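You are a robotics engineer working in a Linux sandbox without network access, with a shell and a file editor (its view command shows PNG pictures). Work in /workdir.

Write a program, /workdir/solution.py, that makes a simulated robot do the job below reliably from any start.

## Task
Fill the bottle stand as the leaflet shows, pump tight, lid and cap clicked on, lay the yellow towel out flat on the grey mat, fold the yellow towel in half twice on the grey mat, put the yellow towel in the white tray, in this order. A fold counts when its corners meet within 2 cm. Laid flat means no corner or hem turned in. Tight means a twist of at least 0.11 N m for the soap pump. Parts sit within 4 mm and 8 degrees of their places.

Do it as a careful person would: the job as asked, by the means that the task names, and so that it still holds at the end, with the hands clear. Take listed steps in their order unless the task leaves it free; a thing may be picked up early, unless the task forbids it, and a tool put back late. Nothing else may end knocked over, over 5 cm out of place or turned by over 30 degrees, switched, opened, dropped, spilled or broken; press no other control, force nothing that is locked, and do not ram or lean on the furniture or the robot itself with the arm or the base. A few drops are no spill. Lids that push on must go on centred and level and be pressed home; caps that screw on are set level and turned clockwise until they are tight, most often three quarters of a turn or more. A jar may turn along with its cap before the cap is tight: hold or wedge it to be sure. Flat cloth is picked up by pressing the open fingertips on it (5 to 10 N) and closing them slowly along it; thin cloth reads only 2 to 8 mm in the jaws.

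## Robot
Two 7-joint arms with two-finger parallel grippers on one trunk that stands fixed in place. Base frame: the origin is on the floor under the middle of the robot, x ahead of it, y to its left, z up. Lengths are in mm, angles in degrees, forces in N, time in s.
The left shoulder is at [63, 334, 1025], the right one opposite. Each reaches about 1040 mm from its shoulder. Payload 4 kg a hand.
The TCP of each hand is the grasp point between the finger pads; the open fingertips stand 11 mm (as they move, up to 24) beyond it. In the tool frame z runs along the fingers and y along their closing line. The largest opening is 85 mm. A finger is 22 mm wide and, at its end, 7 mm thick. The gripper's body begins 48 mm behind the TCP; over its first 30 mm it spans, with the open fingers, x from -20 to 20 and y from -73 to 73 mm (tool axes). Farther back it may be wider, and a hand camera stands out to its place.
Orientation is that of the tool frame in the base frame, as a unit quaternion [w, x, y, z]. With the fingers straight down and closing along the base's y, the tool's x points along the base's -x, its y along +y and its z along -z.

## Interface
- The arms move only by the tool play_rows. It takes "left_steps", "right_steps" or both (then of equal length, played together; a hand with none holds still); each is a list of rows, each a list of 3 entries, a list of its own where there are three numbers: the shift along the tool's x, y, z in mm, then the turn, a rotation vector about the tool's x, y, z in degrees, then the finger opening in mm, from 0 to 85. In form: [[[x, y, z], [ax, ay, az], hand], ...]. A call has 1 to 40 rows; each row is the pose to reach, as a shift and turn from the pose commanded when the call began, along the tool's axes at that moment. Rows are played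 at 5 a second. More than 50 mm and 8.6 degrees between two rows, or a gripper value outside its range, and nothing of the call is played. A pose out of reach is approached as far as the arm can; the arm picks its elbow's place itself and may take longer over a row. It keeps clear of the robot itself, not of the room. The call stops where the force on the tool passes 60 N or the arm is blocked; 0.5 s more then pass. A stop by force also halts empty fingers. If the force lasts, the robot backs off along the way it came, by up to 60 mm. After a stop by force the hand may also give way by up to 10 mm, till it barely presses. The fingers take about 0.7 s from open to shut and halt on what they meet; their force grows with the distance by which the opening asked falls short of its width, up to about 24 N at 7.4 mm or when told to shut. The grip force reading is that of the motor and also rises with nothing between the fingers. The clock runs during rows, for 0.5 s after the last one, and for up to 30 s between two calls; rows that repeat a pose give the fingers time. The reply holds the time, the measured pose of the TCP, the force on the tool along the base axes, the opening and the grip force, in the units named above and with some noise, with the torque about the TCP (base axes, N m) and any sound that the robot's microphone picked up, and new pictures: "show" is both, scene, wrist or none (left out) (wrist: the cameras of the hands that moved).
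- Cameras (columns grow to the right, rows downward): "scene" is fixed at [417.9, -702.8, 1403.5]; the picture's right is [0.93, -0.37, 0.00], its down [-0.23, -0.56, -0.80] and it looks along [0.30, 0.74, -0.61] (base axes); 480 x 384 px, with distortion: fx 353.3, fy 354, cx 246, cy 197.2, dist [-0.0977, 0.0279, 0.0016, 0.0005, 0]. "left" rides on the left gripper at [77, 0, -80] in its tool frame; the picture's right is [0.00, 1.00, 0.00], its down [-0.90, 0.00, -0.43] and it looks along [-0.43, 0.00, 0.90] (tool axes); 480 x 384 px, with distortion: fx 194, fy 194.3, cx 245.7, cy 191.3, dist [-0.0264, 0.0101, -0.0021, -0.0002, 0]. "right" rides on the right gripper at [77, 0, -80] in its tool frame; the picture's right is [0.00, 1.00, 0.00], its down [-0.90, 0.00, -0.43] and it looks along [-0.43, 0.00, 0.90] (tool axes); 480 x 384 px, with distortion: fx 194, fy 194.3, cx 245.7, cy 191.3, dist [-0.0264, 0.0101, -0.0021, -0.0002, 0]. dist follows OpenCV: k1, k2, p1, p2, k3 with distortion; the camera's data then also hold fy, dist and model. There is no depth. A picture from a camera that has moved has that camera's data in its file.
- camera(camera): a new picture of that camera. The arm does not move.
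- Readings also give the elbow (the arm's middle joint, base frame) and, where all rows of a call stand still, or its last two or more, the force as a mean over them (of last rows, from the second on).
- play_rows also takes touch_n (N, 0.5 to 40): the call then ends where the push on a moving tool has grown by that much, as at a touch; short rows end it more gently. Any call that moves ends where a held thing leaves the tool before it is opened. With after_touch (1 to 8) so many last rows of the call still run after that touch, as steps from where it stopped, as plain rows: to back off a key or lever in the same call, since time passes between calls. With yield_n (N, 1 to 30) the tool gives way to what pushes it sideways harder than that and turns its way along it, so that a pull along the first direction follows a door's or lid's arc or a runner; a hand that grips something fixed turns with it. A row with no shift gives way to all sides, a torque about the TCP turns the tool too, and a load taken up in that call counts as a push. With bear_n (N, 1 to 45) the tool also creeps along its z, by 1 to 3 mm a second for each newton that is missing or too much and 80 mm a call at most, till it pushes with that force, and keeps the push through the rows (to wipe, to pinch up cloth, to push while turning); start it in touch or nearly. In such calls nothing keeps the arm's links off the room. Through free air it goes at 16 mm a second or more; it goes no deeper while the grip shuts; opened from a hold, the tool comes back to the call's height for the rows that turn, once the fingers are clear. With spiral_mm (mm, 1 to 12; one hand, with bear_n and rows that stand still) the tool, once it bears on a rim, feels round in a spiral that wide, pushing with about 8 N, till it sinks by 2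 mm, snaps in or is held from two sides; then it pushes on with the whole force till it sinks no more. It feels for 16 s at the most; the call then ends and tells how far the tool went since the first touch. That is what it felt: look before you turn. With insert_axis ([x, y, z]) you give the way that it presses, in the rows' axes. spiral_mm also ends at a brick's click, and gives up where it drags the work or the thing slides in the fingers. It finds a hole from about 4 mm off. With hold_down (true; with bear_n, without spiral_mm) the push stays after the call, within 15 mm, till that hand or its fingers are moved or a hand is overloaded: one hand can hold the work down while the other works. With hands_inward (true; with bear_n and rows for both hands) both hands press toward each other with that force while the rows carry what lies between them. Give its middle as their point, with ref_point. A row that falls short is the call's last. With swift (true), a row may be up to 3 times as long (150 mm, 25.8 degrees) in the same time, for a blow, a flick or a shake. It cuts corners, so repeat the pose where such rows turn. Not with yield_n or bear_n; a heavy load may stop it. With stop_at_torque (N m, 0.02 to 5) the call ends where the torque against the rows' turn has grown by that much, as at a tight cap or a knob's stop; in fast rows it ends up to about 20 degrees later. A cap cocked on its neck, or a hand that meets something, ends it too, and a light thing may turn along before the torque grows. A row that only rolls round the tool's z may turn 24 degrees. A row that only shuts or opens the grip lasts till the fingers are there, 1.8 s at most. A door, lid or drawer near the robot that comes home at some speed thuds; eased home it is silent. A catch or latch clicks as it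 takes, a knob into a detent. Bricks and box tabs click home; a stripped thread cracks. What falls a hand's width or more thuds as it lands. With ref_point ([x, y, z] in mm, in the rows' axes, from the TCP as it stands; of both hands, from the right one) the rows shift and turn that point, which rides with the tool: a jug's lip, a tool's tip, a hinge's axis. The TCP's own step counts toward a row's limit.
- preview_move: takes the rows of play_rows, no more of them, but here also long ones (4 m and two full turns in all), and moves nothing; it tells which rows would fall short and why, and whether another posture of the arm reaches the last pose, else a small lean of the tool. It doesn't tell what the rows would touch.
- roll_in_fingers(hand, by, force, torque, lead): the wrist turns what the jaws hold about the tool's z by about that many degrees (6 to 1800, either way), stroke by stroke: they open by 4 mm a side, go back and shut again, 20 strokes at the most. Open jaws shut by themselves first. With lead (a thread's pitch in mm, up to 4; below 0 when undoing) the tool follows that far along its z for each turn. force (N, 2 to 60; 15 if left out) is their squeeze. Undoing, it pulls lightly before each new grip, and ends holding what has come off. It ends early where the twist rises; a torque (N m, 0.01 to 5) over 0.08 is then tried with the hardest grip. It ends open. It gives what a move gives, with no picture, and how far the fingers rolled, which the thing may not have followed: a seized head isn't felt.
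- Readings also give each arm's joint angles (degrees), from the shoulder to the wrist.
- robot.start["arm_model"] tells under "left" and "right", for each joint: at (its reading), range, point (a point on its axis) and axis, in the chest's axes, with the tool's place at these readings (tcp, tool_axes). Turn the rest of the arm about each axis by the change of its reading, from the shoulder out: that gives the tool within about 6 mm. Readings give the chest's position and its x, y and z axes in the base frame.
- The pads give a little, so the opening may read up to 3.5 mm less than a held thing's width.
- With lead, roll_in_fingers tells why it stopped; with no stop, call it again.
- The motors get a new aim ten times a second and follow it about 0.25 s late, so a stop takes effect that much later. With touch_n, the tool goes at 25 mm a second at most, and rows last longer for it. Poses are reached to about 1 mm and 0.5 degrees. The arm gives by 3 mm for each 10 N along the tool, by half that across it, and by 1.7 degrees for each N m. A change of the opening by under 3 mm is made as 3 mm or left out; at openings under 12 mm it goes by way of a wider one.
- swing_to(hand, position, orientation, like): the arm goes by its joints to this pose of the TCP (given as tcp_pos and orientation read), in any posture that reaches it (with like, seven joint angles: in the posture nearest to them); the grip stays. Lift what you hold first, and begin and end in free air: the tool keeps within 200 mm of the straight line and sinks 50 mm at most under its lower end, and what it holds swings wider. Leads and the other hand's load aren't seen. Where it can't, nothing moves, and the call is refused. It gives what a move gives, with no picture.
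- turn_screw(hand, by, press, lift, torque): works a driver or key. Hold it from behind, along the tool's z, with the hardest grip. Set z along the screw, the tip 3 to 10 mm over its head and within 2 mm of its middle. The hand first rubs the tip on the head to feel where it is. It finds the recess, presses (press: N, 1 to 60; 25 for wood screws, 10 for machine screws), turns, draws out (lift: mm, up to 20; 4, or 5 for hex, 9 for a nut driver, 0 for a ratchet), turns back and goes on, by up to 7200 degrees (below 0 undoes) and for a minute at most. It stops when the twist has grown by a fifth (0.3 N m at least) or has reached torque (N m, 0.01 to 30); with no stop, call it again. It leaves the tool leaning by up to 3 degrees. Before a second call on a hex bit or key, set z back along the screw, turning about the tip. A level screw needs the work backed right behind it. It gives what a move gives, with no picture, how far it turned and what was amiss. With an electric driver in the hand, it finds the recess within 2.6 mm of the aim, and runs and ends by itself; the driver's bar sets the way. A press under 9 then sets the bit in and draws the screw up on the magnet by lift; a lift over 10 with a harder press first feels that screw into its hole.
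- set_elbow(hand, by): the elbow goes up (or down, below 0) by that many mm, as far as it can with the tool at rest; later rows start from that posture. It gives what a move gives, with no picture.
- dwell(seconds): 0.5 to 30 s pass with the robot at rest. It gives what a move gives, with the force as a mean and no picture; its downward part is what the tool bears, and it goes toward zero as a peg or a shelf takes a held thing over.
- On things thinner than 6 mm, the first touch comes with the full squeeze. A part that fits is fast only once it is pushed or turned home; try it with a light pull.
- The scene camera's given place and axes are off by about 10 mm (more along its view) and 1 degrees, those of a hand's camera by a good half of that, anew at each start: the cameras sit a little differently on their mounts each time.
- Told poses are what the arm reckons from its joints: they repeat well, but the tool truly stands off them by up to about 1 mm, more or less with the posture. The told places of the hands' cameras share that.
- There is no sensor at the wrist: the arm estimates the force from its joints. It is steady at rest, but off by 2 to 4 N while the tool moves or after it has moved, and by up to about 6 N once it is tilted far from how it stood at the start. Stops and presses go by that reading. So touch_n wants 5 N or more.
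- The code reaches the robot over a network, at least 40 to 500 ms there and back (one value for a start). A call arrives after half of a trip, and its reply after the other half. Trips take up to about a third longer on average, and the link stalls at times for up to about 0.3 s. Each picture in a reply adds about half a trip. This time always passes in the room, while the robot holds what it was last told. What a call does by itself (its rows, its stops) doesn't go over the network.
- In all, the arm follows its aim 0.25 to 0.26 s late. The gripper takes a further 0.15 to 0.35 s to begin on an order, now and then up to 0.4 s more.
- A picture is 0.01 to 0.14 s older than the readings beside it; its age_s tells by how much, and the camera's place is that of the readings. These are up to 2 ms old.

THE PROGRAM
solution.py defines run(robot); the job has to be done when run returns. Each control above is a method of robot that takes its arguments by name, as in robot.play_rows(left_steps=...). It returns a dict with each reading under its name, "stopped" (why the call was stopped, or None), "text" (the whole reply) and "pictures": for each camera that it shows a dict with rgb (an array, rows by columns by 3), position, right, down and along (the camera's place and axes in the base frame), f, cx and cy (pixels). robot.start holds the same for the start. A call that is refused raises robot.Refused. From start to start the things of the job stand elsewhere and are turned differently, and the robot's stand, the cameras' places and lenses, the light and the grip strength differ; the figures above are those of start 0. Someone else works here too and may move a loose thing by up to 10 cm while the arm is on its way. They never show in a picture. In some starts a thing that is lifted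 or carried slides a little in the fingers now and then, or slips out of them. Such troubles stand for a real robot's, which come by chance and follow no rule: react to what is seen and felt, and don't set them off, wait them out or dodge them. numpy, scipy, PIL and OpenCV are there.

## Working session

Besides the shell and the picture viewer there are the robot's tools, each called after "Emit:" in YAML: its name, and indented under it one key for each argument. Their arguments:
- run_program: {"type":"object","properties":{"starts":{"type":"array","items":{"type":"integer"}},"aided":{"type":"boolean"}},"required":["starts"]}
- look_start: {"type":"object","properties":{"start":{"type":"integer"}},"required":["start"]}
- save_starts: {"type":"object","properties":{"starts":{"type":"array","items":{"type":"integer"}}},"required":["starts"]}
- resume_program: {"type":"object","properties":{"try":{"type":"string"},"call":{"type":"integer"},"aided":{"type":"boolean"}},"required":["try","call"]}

Start 0 reads:
time_s: 0.0
left_tcp_pos: [498.1, 381.8, 1070.4]
left_orientation: [0.001, 0.001, 1.0, 0.0]
left_ft_force: [0.0, 0.0, 0.0]
left_torque: [0.0, 0.0, 0.0]
left_width: 85.3
left_grip_force: 0.2
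left_joint angles: [34.2, 26.0, 65.0, 82.0, -23.5, 86.6, -150.0]
left_elbow: [222.2, 231.0, 1400.0]
right_tcp_pos: [450.8, -91.1, 1037.1]
right_orientation: [0.0, 0.0, 1.0, 0.0]
right_ft_force: [0.0, 0.0, 0.0]
right_torque: [0.0, 0.0, 0.0]
right_width: 85.3
right_grip_force: 0.0
right_joint angles: [11.4, 24.2, -30.5, 81.0, 12.3, 78.1, 137.8]
right_elbow: [226.9, -303.1, 1410.0]
chest position: [-0.1, -0.0, 1024.9]
chest axes: [[1.0, -0.0002, 0.0], [0.0002, 1.0, 0.0], [0.0, 0.0, 1.0]]
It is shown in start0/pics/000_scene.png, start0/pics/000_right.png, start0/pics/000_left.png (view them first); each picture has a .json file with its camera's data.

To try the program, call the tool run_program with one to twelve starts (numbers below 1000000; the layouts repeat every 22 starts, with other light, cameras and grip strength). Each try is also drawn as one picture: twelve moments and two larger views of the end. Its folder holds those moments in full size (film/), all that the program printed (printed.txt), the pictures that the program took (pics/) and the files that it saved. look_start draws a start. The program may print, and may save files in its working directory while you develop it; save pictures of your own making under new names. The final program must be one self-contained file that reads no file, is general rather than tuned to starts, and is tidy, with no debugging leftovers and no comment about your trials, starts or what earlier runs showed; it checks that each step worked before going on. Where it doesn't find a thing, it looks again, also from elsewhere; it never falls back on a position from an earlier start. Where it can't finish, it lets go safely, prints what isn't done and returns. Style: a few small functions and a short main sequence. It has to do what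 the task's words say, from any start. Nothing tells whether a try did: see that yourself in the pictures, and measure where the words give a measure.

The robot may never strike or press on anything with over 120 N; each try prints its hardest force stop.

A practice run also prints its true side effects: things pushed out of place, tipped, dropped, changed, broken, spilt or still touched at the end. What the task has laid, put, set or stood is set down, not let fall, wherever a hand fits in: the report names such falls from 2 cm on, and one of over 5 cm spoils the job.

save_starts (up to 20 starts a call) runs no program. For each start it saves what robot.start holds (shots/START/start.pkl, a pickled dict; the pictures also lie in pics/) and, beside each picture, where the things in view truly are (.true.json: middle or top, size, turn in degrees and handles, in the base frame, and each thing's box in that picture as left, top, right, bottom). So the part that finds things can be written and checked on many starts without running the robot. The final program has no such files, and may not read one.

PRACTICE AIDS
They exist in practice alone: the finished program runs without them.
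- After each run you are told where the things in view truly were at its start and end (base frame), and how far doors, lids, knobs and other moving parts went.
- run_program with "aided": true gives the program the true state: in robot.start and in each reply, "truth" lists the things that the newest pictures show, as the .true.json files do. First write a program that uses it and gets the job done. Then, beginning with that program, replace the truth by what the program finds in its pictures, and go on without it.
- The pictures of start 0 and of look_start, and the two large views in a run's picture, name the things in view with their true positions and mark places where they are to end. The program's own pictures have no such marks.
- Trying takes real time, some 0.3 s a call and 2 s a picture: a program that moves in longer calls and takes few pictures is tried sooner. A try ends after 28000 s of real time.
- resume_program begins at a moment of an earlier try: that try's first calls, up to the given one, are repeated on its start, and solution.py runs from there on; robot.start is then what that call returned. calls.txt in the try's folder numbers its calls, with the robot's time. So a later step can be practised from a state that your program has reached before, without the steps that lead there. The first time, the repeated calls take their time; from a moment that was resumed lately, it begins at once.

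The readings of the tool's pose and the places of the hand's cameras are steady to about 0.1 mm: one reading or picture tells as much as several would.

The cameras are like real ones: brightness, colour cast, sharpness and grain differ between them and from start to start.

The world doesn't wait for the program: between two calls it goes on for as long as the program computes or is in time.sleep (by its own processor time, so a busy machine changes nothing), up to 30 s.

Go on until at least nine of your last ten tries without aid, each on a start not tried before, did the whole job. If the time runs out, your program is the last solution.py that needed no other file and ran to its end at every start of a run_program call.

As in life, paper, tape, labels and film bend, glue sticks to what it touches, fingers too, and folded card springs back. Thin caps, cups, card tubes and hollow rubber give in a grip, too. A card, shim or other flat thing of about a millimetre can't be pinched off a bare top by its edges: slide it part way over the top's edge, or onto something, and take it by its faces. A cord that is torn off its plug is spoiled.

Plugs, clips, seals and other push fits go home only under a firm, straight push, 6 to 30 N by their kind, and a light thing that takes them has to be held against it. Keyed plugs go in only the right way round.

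```bash
cd /workdir; ls -laR . | head -50; cat start0/pics/*.json; nproc; free -g; python3 -c "import numpy, scipy, cv2, PIL; print(numpy.__version__, scipy.__version__, cv2.__version__, PIL.__version__)"; pip list 2>/dev/null
```

```text
.:
total 16
drwxr-xr-x  4 agent agent 4096 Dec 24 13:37 .
drwxr-xr-x 22 root  root  4096 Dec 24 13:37 ..
drwxr-xr-x  2 agent agent 4096 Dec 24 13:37 pics
drwxr-xr-x  3 agent agent 4096 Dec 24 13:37 start0

./pics:
total 8
drwxr-xr-x 2 agent agent 4096 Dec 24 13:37 .
drwxr-xr-x 4 agent agent 4096 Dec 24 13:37 ..

./start0:
total 12
drwxr-xr-x 3 agent agent 4096 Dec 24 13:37 .
drwxr-xr-x 4 agent agent 4096 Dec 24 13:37 ..
drwxr-xr-x 2 agent agent 4096 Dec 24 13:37 pics

./start0/pics:
total 792
drwxr-xr-x 2 agent agent   4096 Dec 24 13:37 .
drwxr-xr-x 3 agent agent   4096 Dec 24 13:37 ..
-rw-r--r-- 1 agent agent    272 Jan  1  1970 000_left.json
-rw-r--r-- 1 agent agent 258708 Jan  1  1970 000_left.png
-rw-r--r-- 1 agent agent    273 Jan  1  1970 000_right.json
-rw-r--r-- 1 agent agent 264781 Jan  1  1970 000_right.png
-rw-r--r-- 1 agent agent    275 Jan  1  1970 000_scene.json
-rw-r--r-- 1 agent agent 258621 Jan  1  1970 000_scene.png
{"position": [420.7, 382.4, 1150.6], "right": [0.0023, 1.0, 0.0009], "down": [0.9014, -0.0024, 0.433], "along": [0.433, -0.0002, -0.9014], "f": 194.0, "cx": 245.7, "cy": 191.3, "fy": 194.3, "dist": [-0.0264, 0.0101, -0.0021, -0.0002, 0], "model": "radial", "age_s": 0.039}{"position": [373.2, -91.9, 1116.9], "right": [0.0007, 1.0, 0.0007], "down": [0.9024, -0.0009, 0.4307], "along": [0.4308, 0.0004, -0.9024], "f": 194.0, "cx": 245.7, "cy": 191.3, "fy": 194.3, "dist": [-0.0264, 0.0101, -0.0021, -0.0002, 0], "model": "radial", "age_s": 0.029}{"position": [417.9, -702.8, 1403.5], "right": [0.9271, -0.3749, 0.0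], "down": [-0.2271, -0.5617, -0.7956], "along": [0.2982, 0.7375, -0.6059], "f": 353.3, "cx": 246.0, "cy": 197.2, "fy": 354.0, "dist": [-0.0977, 0.0279, 0.0016, 0.0005, 0], "model": "radial", "age_s": 0.089}2
               total        used        free      shared  buff/cache   available
Mem:               3           0           3           0           0           3
Swap:              0           0           0
2.3.5 1.16.1 4.12.0 12.3.0
```

View /workdir/start0/pics/000_scene.png

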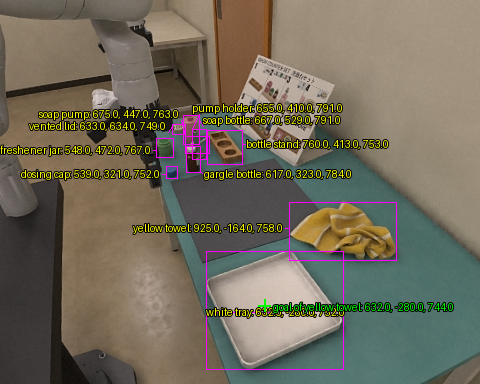

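View /workdir/start0/pics/000_right.png

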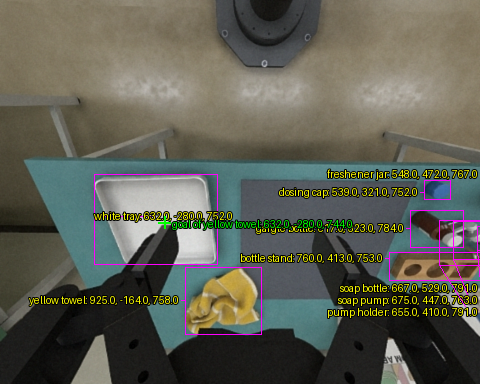

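View /workdir/start0/pics/000_left.png

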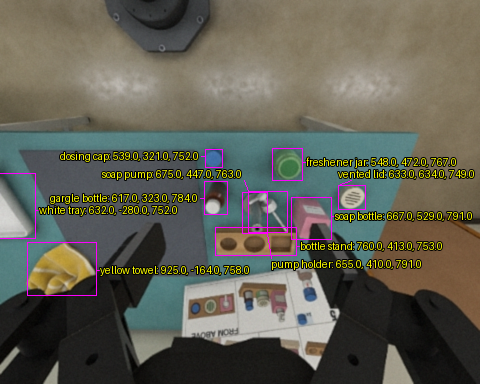

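Emit:
save_starts:
  starts: [0,1,2,3,4,5,6,7,8,9,10,11,12,13,14,15,16,17,18,19]

```text
shots/0: start.pkl, pics/000_scene.true.json, pics/000_right.true.json, pics/000_left.true.json
shots/1: start.pkl, pics/000_scene.true.json, pics/000_right.true.json, pics/000_left.true.json
shots/2: start.pkl, pics/000_scene.true.json, pics/000_right.true.json, pics/000_left.true.json
shots/3: start.pkl, pics/000_scene.true.json, pics/000_right.true.json, pics/000_left.true.json
shots/4: start.pkl, pics/000_scene.true.json, pics/000_right.true.json, pics/000_left.true.json
shots/5: start.pkl, pics/000_scene.true.json, pics/000_right.true.json, pics/000_left.true.json
shots/6: start.pkl, pics/000_scene.true.json, pics/000_right.true.json, pics/000_left.true.json
shots/7: start.pkl, pics/000_scene.true.json, pics/000_right.true.json, pics/000_left.true.json
shots/8: start.pkl, pics/000_scene.true.json, pics/000_right.true.json, pics/000_left.true.json
shots/9: start.pkl, pics/000_scene.true.json, pics/000_right.true.json, pics/000_left.true.json
shots/10: start.pkl, pics/000_scene.true.json, pics/000_right.true.json, pics/000_left.true.json
shots/11: start.pkl, pics/000_scene.true.json, pics/000_right.true.json, pics/000_left.true.json
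shots/12: start.pkl, pics/000_scene.true.json, pics/000_right.true.json, pics/000_left.true.json
shots/13: start.pkl, pics/000_scene.true.json, pics/000_right.true.json, pics/000_left.true.json
shots/14: start.pkl, pics/000_scene.true.json, pics/000_right.true.json, pics/000_left.true.json
shots/15: start.pkl, pics/000_scene.true.json, pics/000_right.true.json, pics/000_left.true.json
shots/16: start.pkl, pics/000_scene.true.json, pics/000_right.true.json, pics/000_left.true.json
shots/17: start.pkl, pics/000_scene.true.json, pics/000_right.true.json, pics/000_left.true.json
shots/18: start.pkl, pics/000_scene.true.json, pics/000_right.true.json, pics/000_left.true.json
shots/19: start.pkl, pics/000_scene.true.json, pics/000_right.true.json, pics/000_left.true.json
```

Emit:
save_starts:
  starts: [20,21,22,23,24,25,26,27,28,29,30,31,32,33,34,35,36,37,38,39]

```text
shots/20: start.pkl, pics/000_scene.true.json, pics/000_right.true.json, pics/000_left.true.json
shots/21: start.pkl, pics/000_scene.true.json, pics/000_right.true.json, pics/000_left.true.json
shots/22: start.pkl, pics/000_scene.true.json, pics/000_right.true.json, pics/000_left.true.json
shots/23: start.pkl, pics/000_scene.true.json, pics/000_right.true.json, pics/000_left.true.json
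shots/24: start.pkl, pics/000_scene.true.json, pics/000_right.true.json, pics/000_left.true.json
shots/25: start.pkl, pics/000_scene.true.json, pics/000_right.true.json, pics/000_left.true.json
shots/26: start.pkl, pics/000_scene.true.json, pics/000_right.true.json, pics/000_left.true.json
shots/27: start.pkl, pics/000_scene.true.json, pics/000_right.true.json, pics/000_left.true.json
shots/28: start.pkl, pics/000_scene.true.json, pics/000_right.true.json, pics/000_left.true.json
shots/29: start.pkl, pics/000_scene.true.json, pics/000_right.true.json, pics/000_left.true.json
shots/30: start.pkl, pics/000_scene.true.json, pics/000_right.true.json, pics/000_left.true.json
shots/31: start.pkl, pics/000_scene.true.json, pics/000_right.true.json, pics/000_left.true.json
shots/32: start.pkl, pics/000_scene.true.json, pics/000_right.true.json, pics/000_left.true.json
shots/33: start.pkl, pics/000_scene.true.json, pics/000_right.true.json, pics/000_left.true.json
shots/34: start.pkl, pics/000_scene.true.json, pics/000_right.true.json, pics/000_left.true.json
shots/35: start.pkl, pics/000_scene.true.json, pics/000_right.true.json, pics/000_left.true.json
shots/36: start.pkl, pics/000_scene.true.json, pics/000_right.true.json, pics/000_left.true.json
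shots/37: start.pkl, pics/000_scene.true.json, pics/000_right.true.json, pics/000_left.true.json
shots/38: start.pkl, pics/000_scene.true.json, pics/000_right.true.json, pics/000_left.true.json
shots/39: start.pkl, pics/000_scene.true.json, pics/000_right.true.json, pics/000_left.true.json
```

```bash
cd /workdir; ls shots/0 shots/0/pics; cat shots/0/pics/000_scene.true.json; echo; python3 -c "
import pickle
s=pickle.load(open('shots/0/start.pkl','rb'))
for k,v in s.items():
    if k=='pictures':
        for c,p in v.items(): print(c,{a:(b if a!='rgb' else b.shape) for a,b in p.items()})
    else: print(k,repr(v))
"
```

```text
shots/0:
pics
start.pkl

shots/0/pics:
000_left.json
000_left.png
000_left.true.json
000_right.json
000_right.png
000_right.true.json
000_scene.json
000_scene.png
000_scene.true.json
{"time_s": 0.0, "things": [{"name": "soap bottle", "centre": [667.0, 529.0, 791.0], "size": [52.0, 52.0, 103.0], "yaw": -99.0, "tilt": 0, "foot_top_z": [740.0, 843.0], "box": [183, 115, 199, 144]}, {"name": "freshener jar", "centre": [548.0, 472.0, 767.0], "size": [53.0, 53.0, 54.0], "yaw": 105.0, "tilt": 0, "foot_top_z": [740.0, 794.0], "box": [156, 138, 173, 157]}, {"name": "gargle bottle", "centre": [617.0, 323.0, 784.0], "size": [41.0, 41.0, 88.0], "yaw": 79.0, "tilt": 0, "foot_top_z": [740.0, 828.0], "box": [186, 146, 200, 172]}, {"name": "soap pump", "centre": [675.0, 447.0, 763.0], "size": [31.0, 50.0, 122.0], "yaw": -154.0, "tilt": 90, "foot_top_z": [748.0, 779.0], "box": [185, 136, 209, 153]}, {"name": "vented lid", "centre": [633.0, 634.0, 749.0], "size": [53.0, 53.0, 18.0], "yaw": 169.0, "tilt": 0, "foot_top_z": [740.0, 758.0], "box": [172, 124, 185, 134]}, {"name": "dosing cap", "centre": [539.0, 321.0, 752.0], "size": [34.0, 34.0, 24.0], "yaw": -68.0, "tilt":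 0, "foot_top_z": [740.0, 764.0], "box": [166, 166, 177, 178]}, {"name": "yellow towel", "centre": [925.0, -164.0, 758.0], "corners": [[986.0, -266.0, 764.0], [988.0, -38.0, 745.0], [773.0, -96.0, 748.0], [836.0, -196.0, 748.0]], "top_z": 795.0, "own_corners": [[898.0, -189.0, 743.0], [948.0, -261.0, 743.0], [961.0, -50.0, 743.0], [773.0, -96.0, 748.0]], "lies_open": 0.39, "box": [289, 202, 396, 260]}, {"name": "grey mat", "top": [715.0, 90.0, 744.0], "size": [380.0, 380.0], "yaw": -90.0}, {"name": "white tray", "top": [632.0, -280.0, 744.0], "size": [224.0, 224.0], "yaw": -87.0}, {"name": "pump holder", "centre": [655.0, 410.0, 791.0], "size": [59.0, 59.0, 102.0], "yaw": -90.0, "tilt": 0, "foot_top_z": [740.0, 842.0], "box": [192, 129, 206, 159]}, {"name": "white tray", "centre": [632.0, -280.0, 752.0], "size": [230.0, 230.0, 25.0], "yaw": -87.0, "tilt": 0, "foot_top_z": [740.0, 765.0], "box": [206, 251, 343, 369]}, {"name": "bottle stand", "centre": [760.0, 413.0, 753.0], "size": [202.0, 72.0, 26.0], "yaw": -90.0, "tilt": 0, "foot_top_z": [740.0, 766.0], "box": [207, 130, 242, 164]}]}
stopped None
text 'time_s: 0.0\nleft_tcp_pos: [498.1, 381.8, 1070.4]\nleft_orientation: [0.001, 0.001, 1.0, 0.0]\nleft_ft_force: [0.0, 0.0, 0.0]\nleft_torque: [0.0, 0.0, 0.0]\nleft_width: 85.3\nleft_grip_force: 0.2\nleft_joint angles: [34.2, 26.0, 65.0, 82.0, -23.5, 86.6, -150.0]\nleft_elbow: [222.2, 231.0, 1400.0]\nright_tcp_pos: [450.8, -91.1, 1037.1]\nright_orientation: [0.0, 0.0, 1.0, 0.0]\nright_ft_force: [0.0, 0.0, 0.0]\nright_torque: [0.0, 0.0, 0.0]\nright_width: 85.3\nright_grip_force: 0.0\nright_joint angles: [11.4, 24.2, -30.5, 81.0, 12.3, 78.1, 137.8]\nright_elbow: [226.9, -303.1, 1410.0]\nchest position: [-0.1, -0.0, 1024.9]\nchest axes: [[1.0, -0.0002, 0.0], [0.0002, 1.0, 0.0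], [0.0, 0.0, 1.0]]'
time_s 0.0
left_tcp_pos [498.1, 381.8, 1070.4]
left_orientation [0.001, 0.001, 1.0, 0.0]
left_ft_force [0.0, 0.0, 0.0]
left_torque [0.0, 0.0, 0.0]
left_width 85.3
left_grip_force 0.2
left_joint angles [34.2, 26.0, 65.0, 82.0, -23.5, 86.6, -150.0]
left_elbow [222.2, 231.0, 1400.0]
right_tcp_pos [450.8, -91.1, 1037.1]
right_orientation [0.0, 0.0, 1.0, 0.0]
right_ft_force [0.0, 0.0, 0.0]
right_torque [0.0, 0.0, 0.0]
right_width 85.3
right_grip_force 0.0
right_joint angles [11.4, 24.2, -30.5, 81.0, 12.3, 78.1, 137.8]
right_elbow [226.9, -303.1, 1410.0]
chest position [-0.1, -0.0, 1024.9]
chest axes [[1.0, -0.0002, 0.0], [0.0002, 1.0, 0.0], [0.0, 0.0, 1.0]]
scene {'position': array([ 417.9, -702.8, 1403.5]), 'right': array([ 0.9271, -0.3749,  0.    ]), 'down': array([-0.2271, -0.5617, -0.7956]), 'along': array([ 0.2982,  0.7375, -0.6059]), 'f': 353.3, 'cx': 246.0, 'cy': 197.2, 'fy': 354.0, 'dist': array([-0.0977,  0.0279,  0.0016,  0.0005,  0.    ]), 'model': 'radial', 'age_s': 0.089, 'rgb': (384, 480, 3)}
right {'position': array([ 373.2,  -91.9, 1116.9]), 'right': array([7.e-04, 1.e+00, 7.e-04]), 'down': array([ 9.024e-01, -9.000e-04,  4.307e-01]), 'along': array([ 4.308e-01,  4.000e-04, -9.024e-01]), 'f': 194.0, 'cx': 245.7, 'cy': 191.3, 'fy': 194.3, 'dist': array([-0.0264,  0.0101, -0.0021, -0.0002,  0.    ]), 'model': 'radial', 'age_s': 0.029, 'rgb': (384, 480, 3)}
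left {'position': array([ 420.7,  382.4, 1150.6]), 'right': array([2.3e-03, 1.0e+00, 9.0e-04]), 'down': array([ 0.9014, -0.0024,  0.433 ]), 'along': array([ 4.330e-01, -2.000e-04, -9.014e-01]), 'f': 194.0, 'cx': 245.7, 'cy': 191.3, 'fy': 194.3, 'dist': array([-0.0264,  0.0101, -0.0021, -0.0002,  0.    ]), 'model': 'radial', 'age_s': 0.039, 'rgb': (384, 480, 3)}
arm_model {'left': {'at': [34.17, 26.0, 65.03, 81.97, -23.53, 86.56, -150.01], 'range': [[-175.0, 175.0], [-126.0, 126.0], [-175.0, 175.0], [2.0, 145.0], [-175.0, 175.0], [-117.0, 117.0], [-175.0, 175.0]], 'point': [[60.0, 330.0, -128.4], [63.0, 334.4, 0.0], [142.9, 287.9, 189.1], [222.0, 231.0, 375.6], [405.2, 329.5, 361.1], [497.0, 382.0, 354.9], [497.5, 381.8, 187.5]], 'axis': [[0.0, 0.0, -1.0], [0.5617, 0.8274, 0.0], [0.3627, -0.2462, 0.8988], [-0.4369, 0.807, 0.3974], [0.8657, 0.4972, -0.0578], [-0.4981, 0.8671, -0.0013], [0.0026, 0.0, -1.0]], 'slides': [False, False, False, False, False, False, False], 'tcp': [497.9, 381.8, 45.4], 'tool_axes': [[-1.0, 0.0019, -0.0026], [0.0019, 1.0, 0.0], [0.0026, 0.0, -1.0]]}, 'right': {'at': [11.42, 24.16, -30.5, 81.0, 12.25, 78.14, 137.75], 'range': [[-175.0, 175.0], [-126.0, 126.0], [-175.0, 175.0], [2.0, 145.0], [-175.0, 175.0], [-117.0, 117.0], [-175.0, 175.0]], 'point': [[60.0, -330.0, -128.4], [61.1, -335.3, 0.0], [146.7, -324.5, 191.9], [227.2, -302.6, 385.2], [374.2, -160.7, 343.7], [450.9, -90.9, 321.9], [450.7, -90.8, 154.5]], 'axis': [[0.0, 0.0, 1.0], [-0.1979, 0.9802, 0.0], [-0.4013, -0.081, -0.9124], [-0.6245, 0.7529, 0.2078], [-0.7246, -0.6578, 0.2056], [-0.6721, 0.7405, 0.0001], [0.0001, 0.0, 1.0]], 'slides': [False, False, False, False, False, False, False], 'tcp': [450.7, -90.8, 12.4], 'tool_axes': [[-1.0, 0.0004, 0.0001], [0.0004, 1.0, 0.0], [-0.0001, 0.0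, -1.0]]}}
```

```bash
cd /workdir; mkdir -p tools viz; cat > tools/ov.py <<'E'
import pickle,json,numpy as np,cv2
for i in range(24):
    t={}
    for c in ['scene','left','right']:
        for th in json.load(open(f'shots/{i}/pics/000_{c}.true.json'))['things']:
            t[th['name']+('_top' if 'top' in th else '')]=th
    s=pickle.load(open(f'shots/{i}/start.pkl','rb'))
    print(i,'L',s['left_tcp_pos'],'R',s['right_tcp_pos'],'chest',s['chest position'], 'cam',s['pictures']['scene']['position'])
    print('   ',' | '.join(f"{k.split()[0][:4]+k.split()[-1][:3]} {[int(x) for x in v.get('centre',v.get('top'))]} y{v.get('yaw')}" for k,v in t.items()))
E
python3 tools/ov.py
python3 - <<'E'
import cv2,numpy as np
ims=[cv2.imread(f'/workdir/shots/{i}/pics/000_scene.png') for i in range(12)]
cv2.imwrite('/workdir/viz/a.png',np.vstack([np.hstack(ims[r*4:r*4+4]) for r in range(3)]))
ims=[cv2.imread(f'/workdir/shots/{i}/pics/000_left.png') for i in range(12)]
cv2.imwrite('/workdir/viz/b.png',np.vstack([np.hstack(ims[r*4:r*4+4]) for r in range(3)]))
E
```

```text
0 L [498.1, 381.8, 1070.4] R [450.8, -91.1, 1037.1] chest [-0.1, -0.0, 1024.9] cam [ 417.9 -702.8 1403.5]
    soapbot [667, 529, 791] y-99.0 | fresjar [548, 472, 767] y105.0 | gargbot [617, 323, 784] y79.0 | soappum [675, 447, 763] y-154.0 | ventlid [633, 634, 749] y169.0 | dosicap [539, 321, 752] y-68.0 | yelltow [925, -164, 758] yNone | greymat [715, 90, 744] y-90.0 | whittra [632, -280, 744] y-87.0 | pumphol [655, 410, 791] y-90.0 | whittra [632, -280, 752] y-87.0 | bottsta [760, 413, 753] y-90.0
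1 L [461.5, 287.0, 1040.6] R [453.8, -73.7, 1028.7] chest [0.0, 0.0, 1024.8] cam [ 446.2  839.6 1641.6]
    soapbot [636, 553, 791] y134.0 | fresjar [530, 497, 767] y-52.0 | gargbot [659, 327, 784] y175.0 | soappum [553, 405, 752] y-159.0 | ventlid [537, 605, 749] y24.0 | dosicap [596, 326, 752] y9.0 | yelltow [925, -183, 759] yNone | greymat [715, 90, 744] y-90.0 | whittra [626, -247, 744] y-90.0 | pumphol [655, 410, 791] y-90.0 | whittra [626, -247, 752] y-90.0 | bottsta [760, 413, 753] y-90.0
2 L [476.2, 262.5, 1004.5] R [516.4, -169.3, 987.0] chest [-0.1, -0.3, 1024.8] cam [ 410.7 -395.9 1725.6]
    soapbot [693, 617, 791] y82.0 | fresjar [666, 503, 767] y101.0 | gargbot [634, 327, 784] y13.0 | soappum [638, 427, 759] y-29.0 | ventlid [546, 441, 749] y-177.0 | dosicap [566, 360, 752] y143.0 | yelltow [877, -195, 760] yNone | greymat [715, 90, 744] y-90.0 | whittra [645, -245, 744] y-90.0 | whittra [645, -245, 752] y-90.0 | pumphol [670, 428, 791] y-78.0 | bottsta [760, 413, 753] y-90.0
3 L [485.8, 241.7, 990.1] R [444.6, -117.4, 1053.8] chest [0.2, -0.1, 1024.7] cam [ 553.   806.1 1672.3]
    soapbot [681, 643, 791] y97.0 | fresjar [547, 464, 767] y97.0 | gargbot [639, 309, 784] y-121.0 | soappum [632, 415, 752] y-64.0 | ventlid [557, 321, 749] y-113.0 | dosicap [671, 530, 752] y136.0 | yelltow [937, -196, 757] yNone | greymat [715, 90, 744] y-90.0 | whittra [637, -268, 744] y-94.0 | pumphol [658, 411, 791] y-93.0 | whittra [637, -268, 752] y-94.0 | bottsta [760, 413, 753] y-90.0
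4 L [477.4, 260.5, 1013.9] R [442.5, -124.8, 1051.4] chest [-0.0, 0.0, 1024.8] cam [ 331.1 1094.7 1812.1]
    soapbot [671, 495, 791] y-91.0 | fresjar [604, 317, 767] y-155.0 | gargbot [563, 510, 784] y-87.0 | soappum [624, 412, 811] y-113.0 | ventlid [624, 610, 749] y159.0 | dosicap [547, 620, 752] y-35.0 | yelltow [877, -195, 760] yNone | greymat [715, 90, 744] y-90.0 | whittra [641, -256, 744] y-90.0 | pumphol [632, 409, 791] y-113.0 | whittra [641, -256, 752] y-90.0 | bottsta [760, 413, 753] y-90.0
5 L [449.8, 97.4, 1042.6] R [487.3, -241.1, 1052.9] chest [0.0, 0.2, 1024.9] cam [ 643.9 -875.9 1481.3]
    soapbot [637, 380, 791] y61.0 | fresjar [591, 291, 767] y-81.0 | gargbot [621, 130, 784] y-76.0 | soappum [508, 372, 752] y103.0 | ventlid [541, 189, 749] y-83.0 | dosicap [539, 113, 752] y-142.0 | yelltow [944, -442, 759] yNone | greymat [715, -110, 744] y-90.0 | whittra [626, -435, 744] y-91.0 | pumphol [655, 210, 791] y-90.0 | whittra [626, -435, 752] y-91.0 | bottsta [760, 213, 753] y-90.0
6 L [273.7, 600.6, 1069.2] R [525.8, -139.5, 1030.1] chest [0.1, -0.1, 1024.9] cam [ 242.2  695.  1700.3]
    soapbot [681, 462, 791] y-5.0 | fresjar [702, 629, 767] y99.0 | gargbot [670, 343, 784] y-67.0 | soappum [582, 332, 811] y-96.0 | ventlid [554, 425, 749] y46.0 | dosicap [538, 529, 752] y-80.0 | yelltow [945, -211, 761] yNone | greymat [715, 90, 744] y-90.0 | whittra [632, -256, 744] y-95.0 | whittra [632, -256, 752] y-95.0
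7 L [353.4, 701.5, 988.1] R [448.3, -101.1, 1039.7] chest [-0.0, -0.1, 1024.7] cam [ 378.8 1039.7 1426.9]
    soapbot [535, 387, 791] y-85.0 | fresjar [692, 607, 767] y-52.0 | gargbot [667, 321, 784] y-94.0 | soappum [665, 468, 752] y41.0 | ventlid [586, 583, 749] y122.0 | dosicap [549, 454, 752] y0.0 | yelltow [940, -180, 759] yNone | greymat [715, 90, 744] y-90.0 | whittra [640, -284, 744] y-88.0 | whittra [640, -284, 752] y-88.0
8 L [355.6, 702.5, 982.5] R [525.9, -135.4, 1008.1] chest [0.0, 0.0, 1024.9] cam [ 328.4  966.  1519.5]
    soapbot [655, 498, 791] y-90.0 | fresjar [569, 585, 767] y-96.0 | gargbot [630, 341, 784] y-102.0 | soappum [487, 556, 752] y155.0 | ventlid [567, 498, 749] y-141.0 | dosicap [536, 361, 752] y-123.0 | yelltow [943, -196, 760] yNone | greymat [715, 90, 744] y-90.0 | whittra [637, -283, 744] y-88.0 | whittra [637, -283, 752] y-88.0
9 L [537.2, 323.7, 998.2] R [514.7, -173.6, 1026.9] chest [-0.0, 0.0, 1024.7] cam [ 243.6  584.7 1710.8]
    soapbot [655, 498, 791] y-90.0 | fresjar [554, 430, 767] y-86.0 | gargbot [674, 326, 784] y-90.0 | soappum [702, 574, 752] y179.0 | ventlid [553, 353, 749] y106.0 | dosicap [592, 547, 752] y-88.0 | yelltow [931, -183, 759] yNone | greymat [715, 90, 744] y-90.0 | whittra [641, -293, 744] y-92.0 | pumphol [655, 410, 791] y-90.0 | whittra [641, -293, 752] y-92.0 | bottsta [760, 413, 753] y-90.0
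10 L [482.0, 251.6, 1082.1] R [535.4, -89.4, 1007.5] chest [-0.1, 0.0, 1024.8] cam [ 335.9  846.5 1573.1]
    soapbot [694, 632, 791] y-168.0 | fresjar [594, 623, 767] y-23.0 | gargbot [660, 328, 784] y-90.0 | soappum [653, 480, 752] y164.0 | ventlid [560, 431, 749] y-89.0 | dosicap [572, 360, 752] y174.0 | yelltow [917, -198, 759] yNone | greymat [715, 90, 744] y-90.0 | whittra [645, -245, 744] y-90.0 | whittra [645, -245, 752] y-90.0 | pumphol [652, 395, 791] y-86.0
11 L [496.9, 382.4, 1041.1] R [436.1, -145.4, 1047.1] chest [0.1, -0.1, 1024.9] cam [ 502.8 -482.5 1666.8]
    soapbot [729, 580, 791] y173.0 | fresjar [547, 467, 767] y178.0 | gargbot [667, 357, 784] y176.0 | soappum [595, 395, 752] y-174.0 | ventlid [561, 583, 749] y125.0 | dosicap [552, 312, 752] y40.0 | yelltow [877, -194, 760] yNone | greymat [715, 90, 744] y-90.0 | whittra [640, -252, 744] y-88.0 | pumphol [655, 426, 791] y-88.0 | whittra [640, -252, 752] y-88.0 | bottsta [760, 413, 753] y-90.0
12 L [496.6, 331.7, 1016.1] R [451.4, -87.4, 1040.7] chest [0.0, 0.0, 1025.0] cam [ 472.2 1012.8 1404.2]
    soapbot [557, 549, 791] y27.0 | fresjar [706, 628, 767] y-137.0 | gargbot [675, 358, 784] y-102.0 | soappum [656, 474, 764] y114.0 | ventlid [541, 412, 749] y-80.0 | dosicap [500, 335, 752] y142.0 | yelltow [877, -195, 760] yNone | greymat [715, 90, 744] y-90.0 | whittra [637, -245, 744] y-86.0 | pumphol [656, 446, 791] y-84.0 | bottsta [760, 413, 753] y-90.0 | whittra [637, -245, 752] y-86.0
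13 L [479.8, 257.1, 1073.3] R [526.7, -134.9, 1014.5] chest [0.1, -0.1, 1024.8] cam [ 261.6 1084.4 1750.8]
    soapbot [733, 566, 791] y163.0 | fresjar [637, 527, 767] y-73.0 | gargbot [529, 321, 784] y-83.0 | soappum [633, 380, 752] y160.0 | ventlid [535, 403, 749] y-63.0 | dosicap [544, 491, 752] y-68.0 | yelltow [917, -174, 758] yNone | greymat [715, 90, 744] y-90.0 | whittra [634, -249, 744] y-87.0 | whittra [634, -249, 752] y-87.0 | pumphol [672, 355, 791] y-96.0
14 L [538.0, 351.9, 1015.3] R [438.9, -136.6, 1061.5] chest [-0.1, -0.1, 1024.8] cam [ -14.6  671.1 1405. ]
    soapbot [716, 581, 791] y-30.0 | fresjar [602, 572, 767] y-112.0 | gargbot [674, 338, 784] y-87.0 | soappum [641, 454, 752] y-179.0 | ventlid [544, 434, 749] y-53.0 | dosicap [580, 341, 752] y131.0 | yelltow [934, -191, 760] yNone | greymat [715, 90, 744] y-90.0 | whittra [636, -261, 744] y-89.0 | pumphol [633, 431, 791] y-95.0 | bottsta [760, 413, 753] y-90.0 | whittra [636, -261, 752] y-89.0
15 L [470.9, 271.2, 1010.3] R [530.8, -117.4, 985.2] chest [-0.0, 0.0, 1024.7] cam [ 434.5  679.4 1703. ]
    soapbot [648, 523, 791] y113.0 | fresjar [566, 438, 767] y-88.0 | gargbot [678, 332, 784] y-67.0 | soappum [518, 513, 752] y130.0 | ventlid [493, 349, 749] y165.0 | dosicap [568, 343, 752] y-56.0 | yelltow [923, -159, 759] yNone | greymat [715, 90, 744] y-90.0 | whittra [645, -245, 744] y-90.0 | whittra [645, -245, 752] y-90.0 | pumphol [655, 410, 791] y-90.0 | bottsta [760, 413, 753] y-90.0
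16 L [553.7, 436.1, 994.7] R [455.4, -63.8, 1022.0] chest [-0.1, -0.1, 1024.8] cam [ 477.7   18.7 1896.9]
    soapbot [646, 610, 791] y-53.0 | fresjar [560, 464, 767] y-85.0 | gargbot [682, 491, 784] y-82.0 | soappum [649, 333, 759] y47.0 | ventlid [544, 585, 749] y-47.0 | dosicap [534, 382, 752] y-116.0 | yelltow [901, -219, 758] yNone | greymat [715, 90, 744] y-90.0 | whittra [625, -278, 744] y-89.0 | pumphol [655, 410, 791] y-90.0 | bottsta [760, 413, 753] y-90.0 | whittra [625, -278, 752] y-89.0
17 L [504.1, 337.8, 1017.8] R [442.9, -123.2, 1054.2] chest [0.1, -0.0, 1024.9] cam [ 507.1 -580.5 1623.6]
    soapbot [530, 563, 791] y77.0 | fresjar [631, 609, 767] y-130.0 | gargbot [645, 325, 784] y-101.0 | soappum [640, 455, 752] y-109.0 | ventlid [565, 410, 749] y-90.0 | dosicap [580, 324, 752] y136.0 | yelltow [919, -212, 760] yNone | greymat [715, 90, 744] y-90.0 | whittra [636, -281, 744] y-93.0 | pumphol [655, 410, 791] y-90.0 | bottsta [760, 413, 753] y-90.0 | whittra [636, -281, 752] y-93.0
18 L [376.0, -7.2, 985.2] R [479.7, -580.5, 1010.8] chest [-0.1, 0.1, 1024.8] cam [ 850.   580.1 1719.9]
    soapbot [870, -208, 791] y21.0 | fresjar [721, -88, 767] y125.0 | gargbot [628, -300, 784] y-141.0 | soappum [662, -124, 752] y-132.0 | ventlid [548, -178, 749] y-21.0 | dosicap [583, -250, 752] y-177.0 | yelltow [468, -842, 758] yNone | greymat [499, -513, 744] y-135.0 | whittra [182, -719, 744] y-138.0 | pumphol [679, -192, 791] y-140.0 | whittra [182, -719, 752] y-138.0
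19 L [460.2, 289.0, 1069.0] R [447.0, -108.0, 1039.2] chest [0.0, -0.1, 1024.8] cam [ 442.5 -688.9 1448.2]
    soapbot [667, 559, 791] y-116.0 | fresjar [540, 500, 767] y-96.0 | gargbot [671, 331, 784] y-96.0 | soappum [605, 427, 752] y-4.0 | ventlid [525, 411, 749] y173.0 | dosicap [553, 327, 752] y-105.0 | yelltow [943, -173, 757] yNone | greymat [715, 90, 744] y-90.0 | whittra [626, -238, 744] y-87.0 | whittra [626, -238, 752] y-87.0 | pumphol [655, 410, 791] y-90.0
20 L [508.7, 291.0, 1020.0] R [456.2, -61.3, 1004.0] chest [-0.1, -0.2, 1024.8] cam [ 445.8 1002.3 1381.5]
    soapbot [664, 638, 791] y-83.0 | fresjar [527, 492, 767] y-163.0 | gargbot [520, 322, 784] y-77.0 | soappum [642, 421, 752] y-58.0 | ventlid [621, 497, 749] y-159.0 | dosicap [651, 317, 752] y21.0 | yelltow [914, -174, 758] yNone | greymat [715, 90, 744] y-90.0 | whittra [640, -234, 744] y-89.0 | pumphol [659, 419, 791] y-90.0 | whittra [640, -234, 752] y-89.0 | bottsta [760, 413, 753] y-90.0
21 L [519.5, 449.8, 1079.2] R [415.5, -469.7, 1073.7] chest [0.1, 0.0, 1024.9] cam [ 710.6  661.8 2103.7]
    soapbot [703, -115, 791] y159.0 | fresjar [627, -170, 767] y-114.0 | gargbot [905, -186, 784] y-131.0 | soappum [739, -181, 752] y41.0 | ventlid [635, -296, 749] y-168.0 | dosicap [577, -244, 752] y150.0 | yelltow [436, -889, 759] yNone | greymat [499, -513, 744] y-135.0 | whittra [197, -708, 744] y-137.0
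22 L [434.8, 326.1, 1085.9] R [530.5, -117.2, 993.8] chest [0.1, 0.0, 1024.8] cam [ 115.2 -891.2 2222.7]
    soapbot [666, 529, 791] y-99.0 | fresjar [548, 472, 767] y105.0 | gargbot [617, 323, 784] y79.0 | soappum [675, 447, 763] y-154.0 | ventlid [633, 634, 749] y169.0 | dosicap [539, 321, 752] y-68.0 | yelltow [925, -163, 758] yNone | greymat [715, 90, 744] y-90.0 | whittra [632, -280, 744] y-87.0 | whittra [632, -280, 752] y-87.0 | pumphol [655, 410, 791] y-90.0
23 L [530.5, 351.9, 982.6] R [437.2, -143.2, 1045.0] chest [-0.1, 0.0, 1024.8] cam [ 533.6 1007.2 1450.7]
    soapbot [636, 553, 791] y134.0 | fresjar [530, 497, 767] y-52.0 | gargbot [659, 327, 784] y175.0 | soappum [553, 405, 752] y-159.0 | ventlid [537, 605, 749] y24.0 | dosicap [596, 326, 752] y9.0 | yelltow [925, -183, 759] yNone | greymat [715, 90, 744] y-90.0 | whittra [626, -247, 744] y-90.0 | pumphol [655, 410, 791] y-90.0 | bottsta [760, 413, 753] y-90.0 | whittra [626, -247, 752] y-90.0
```

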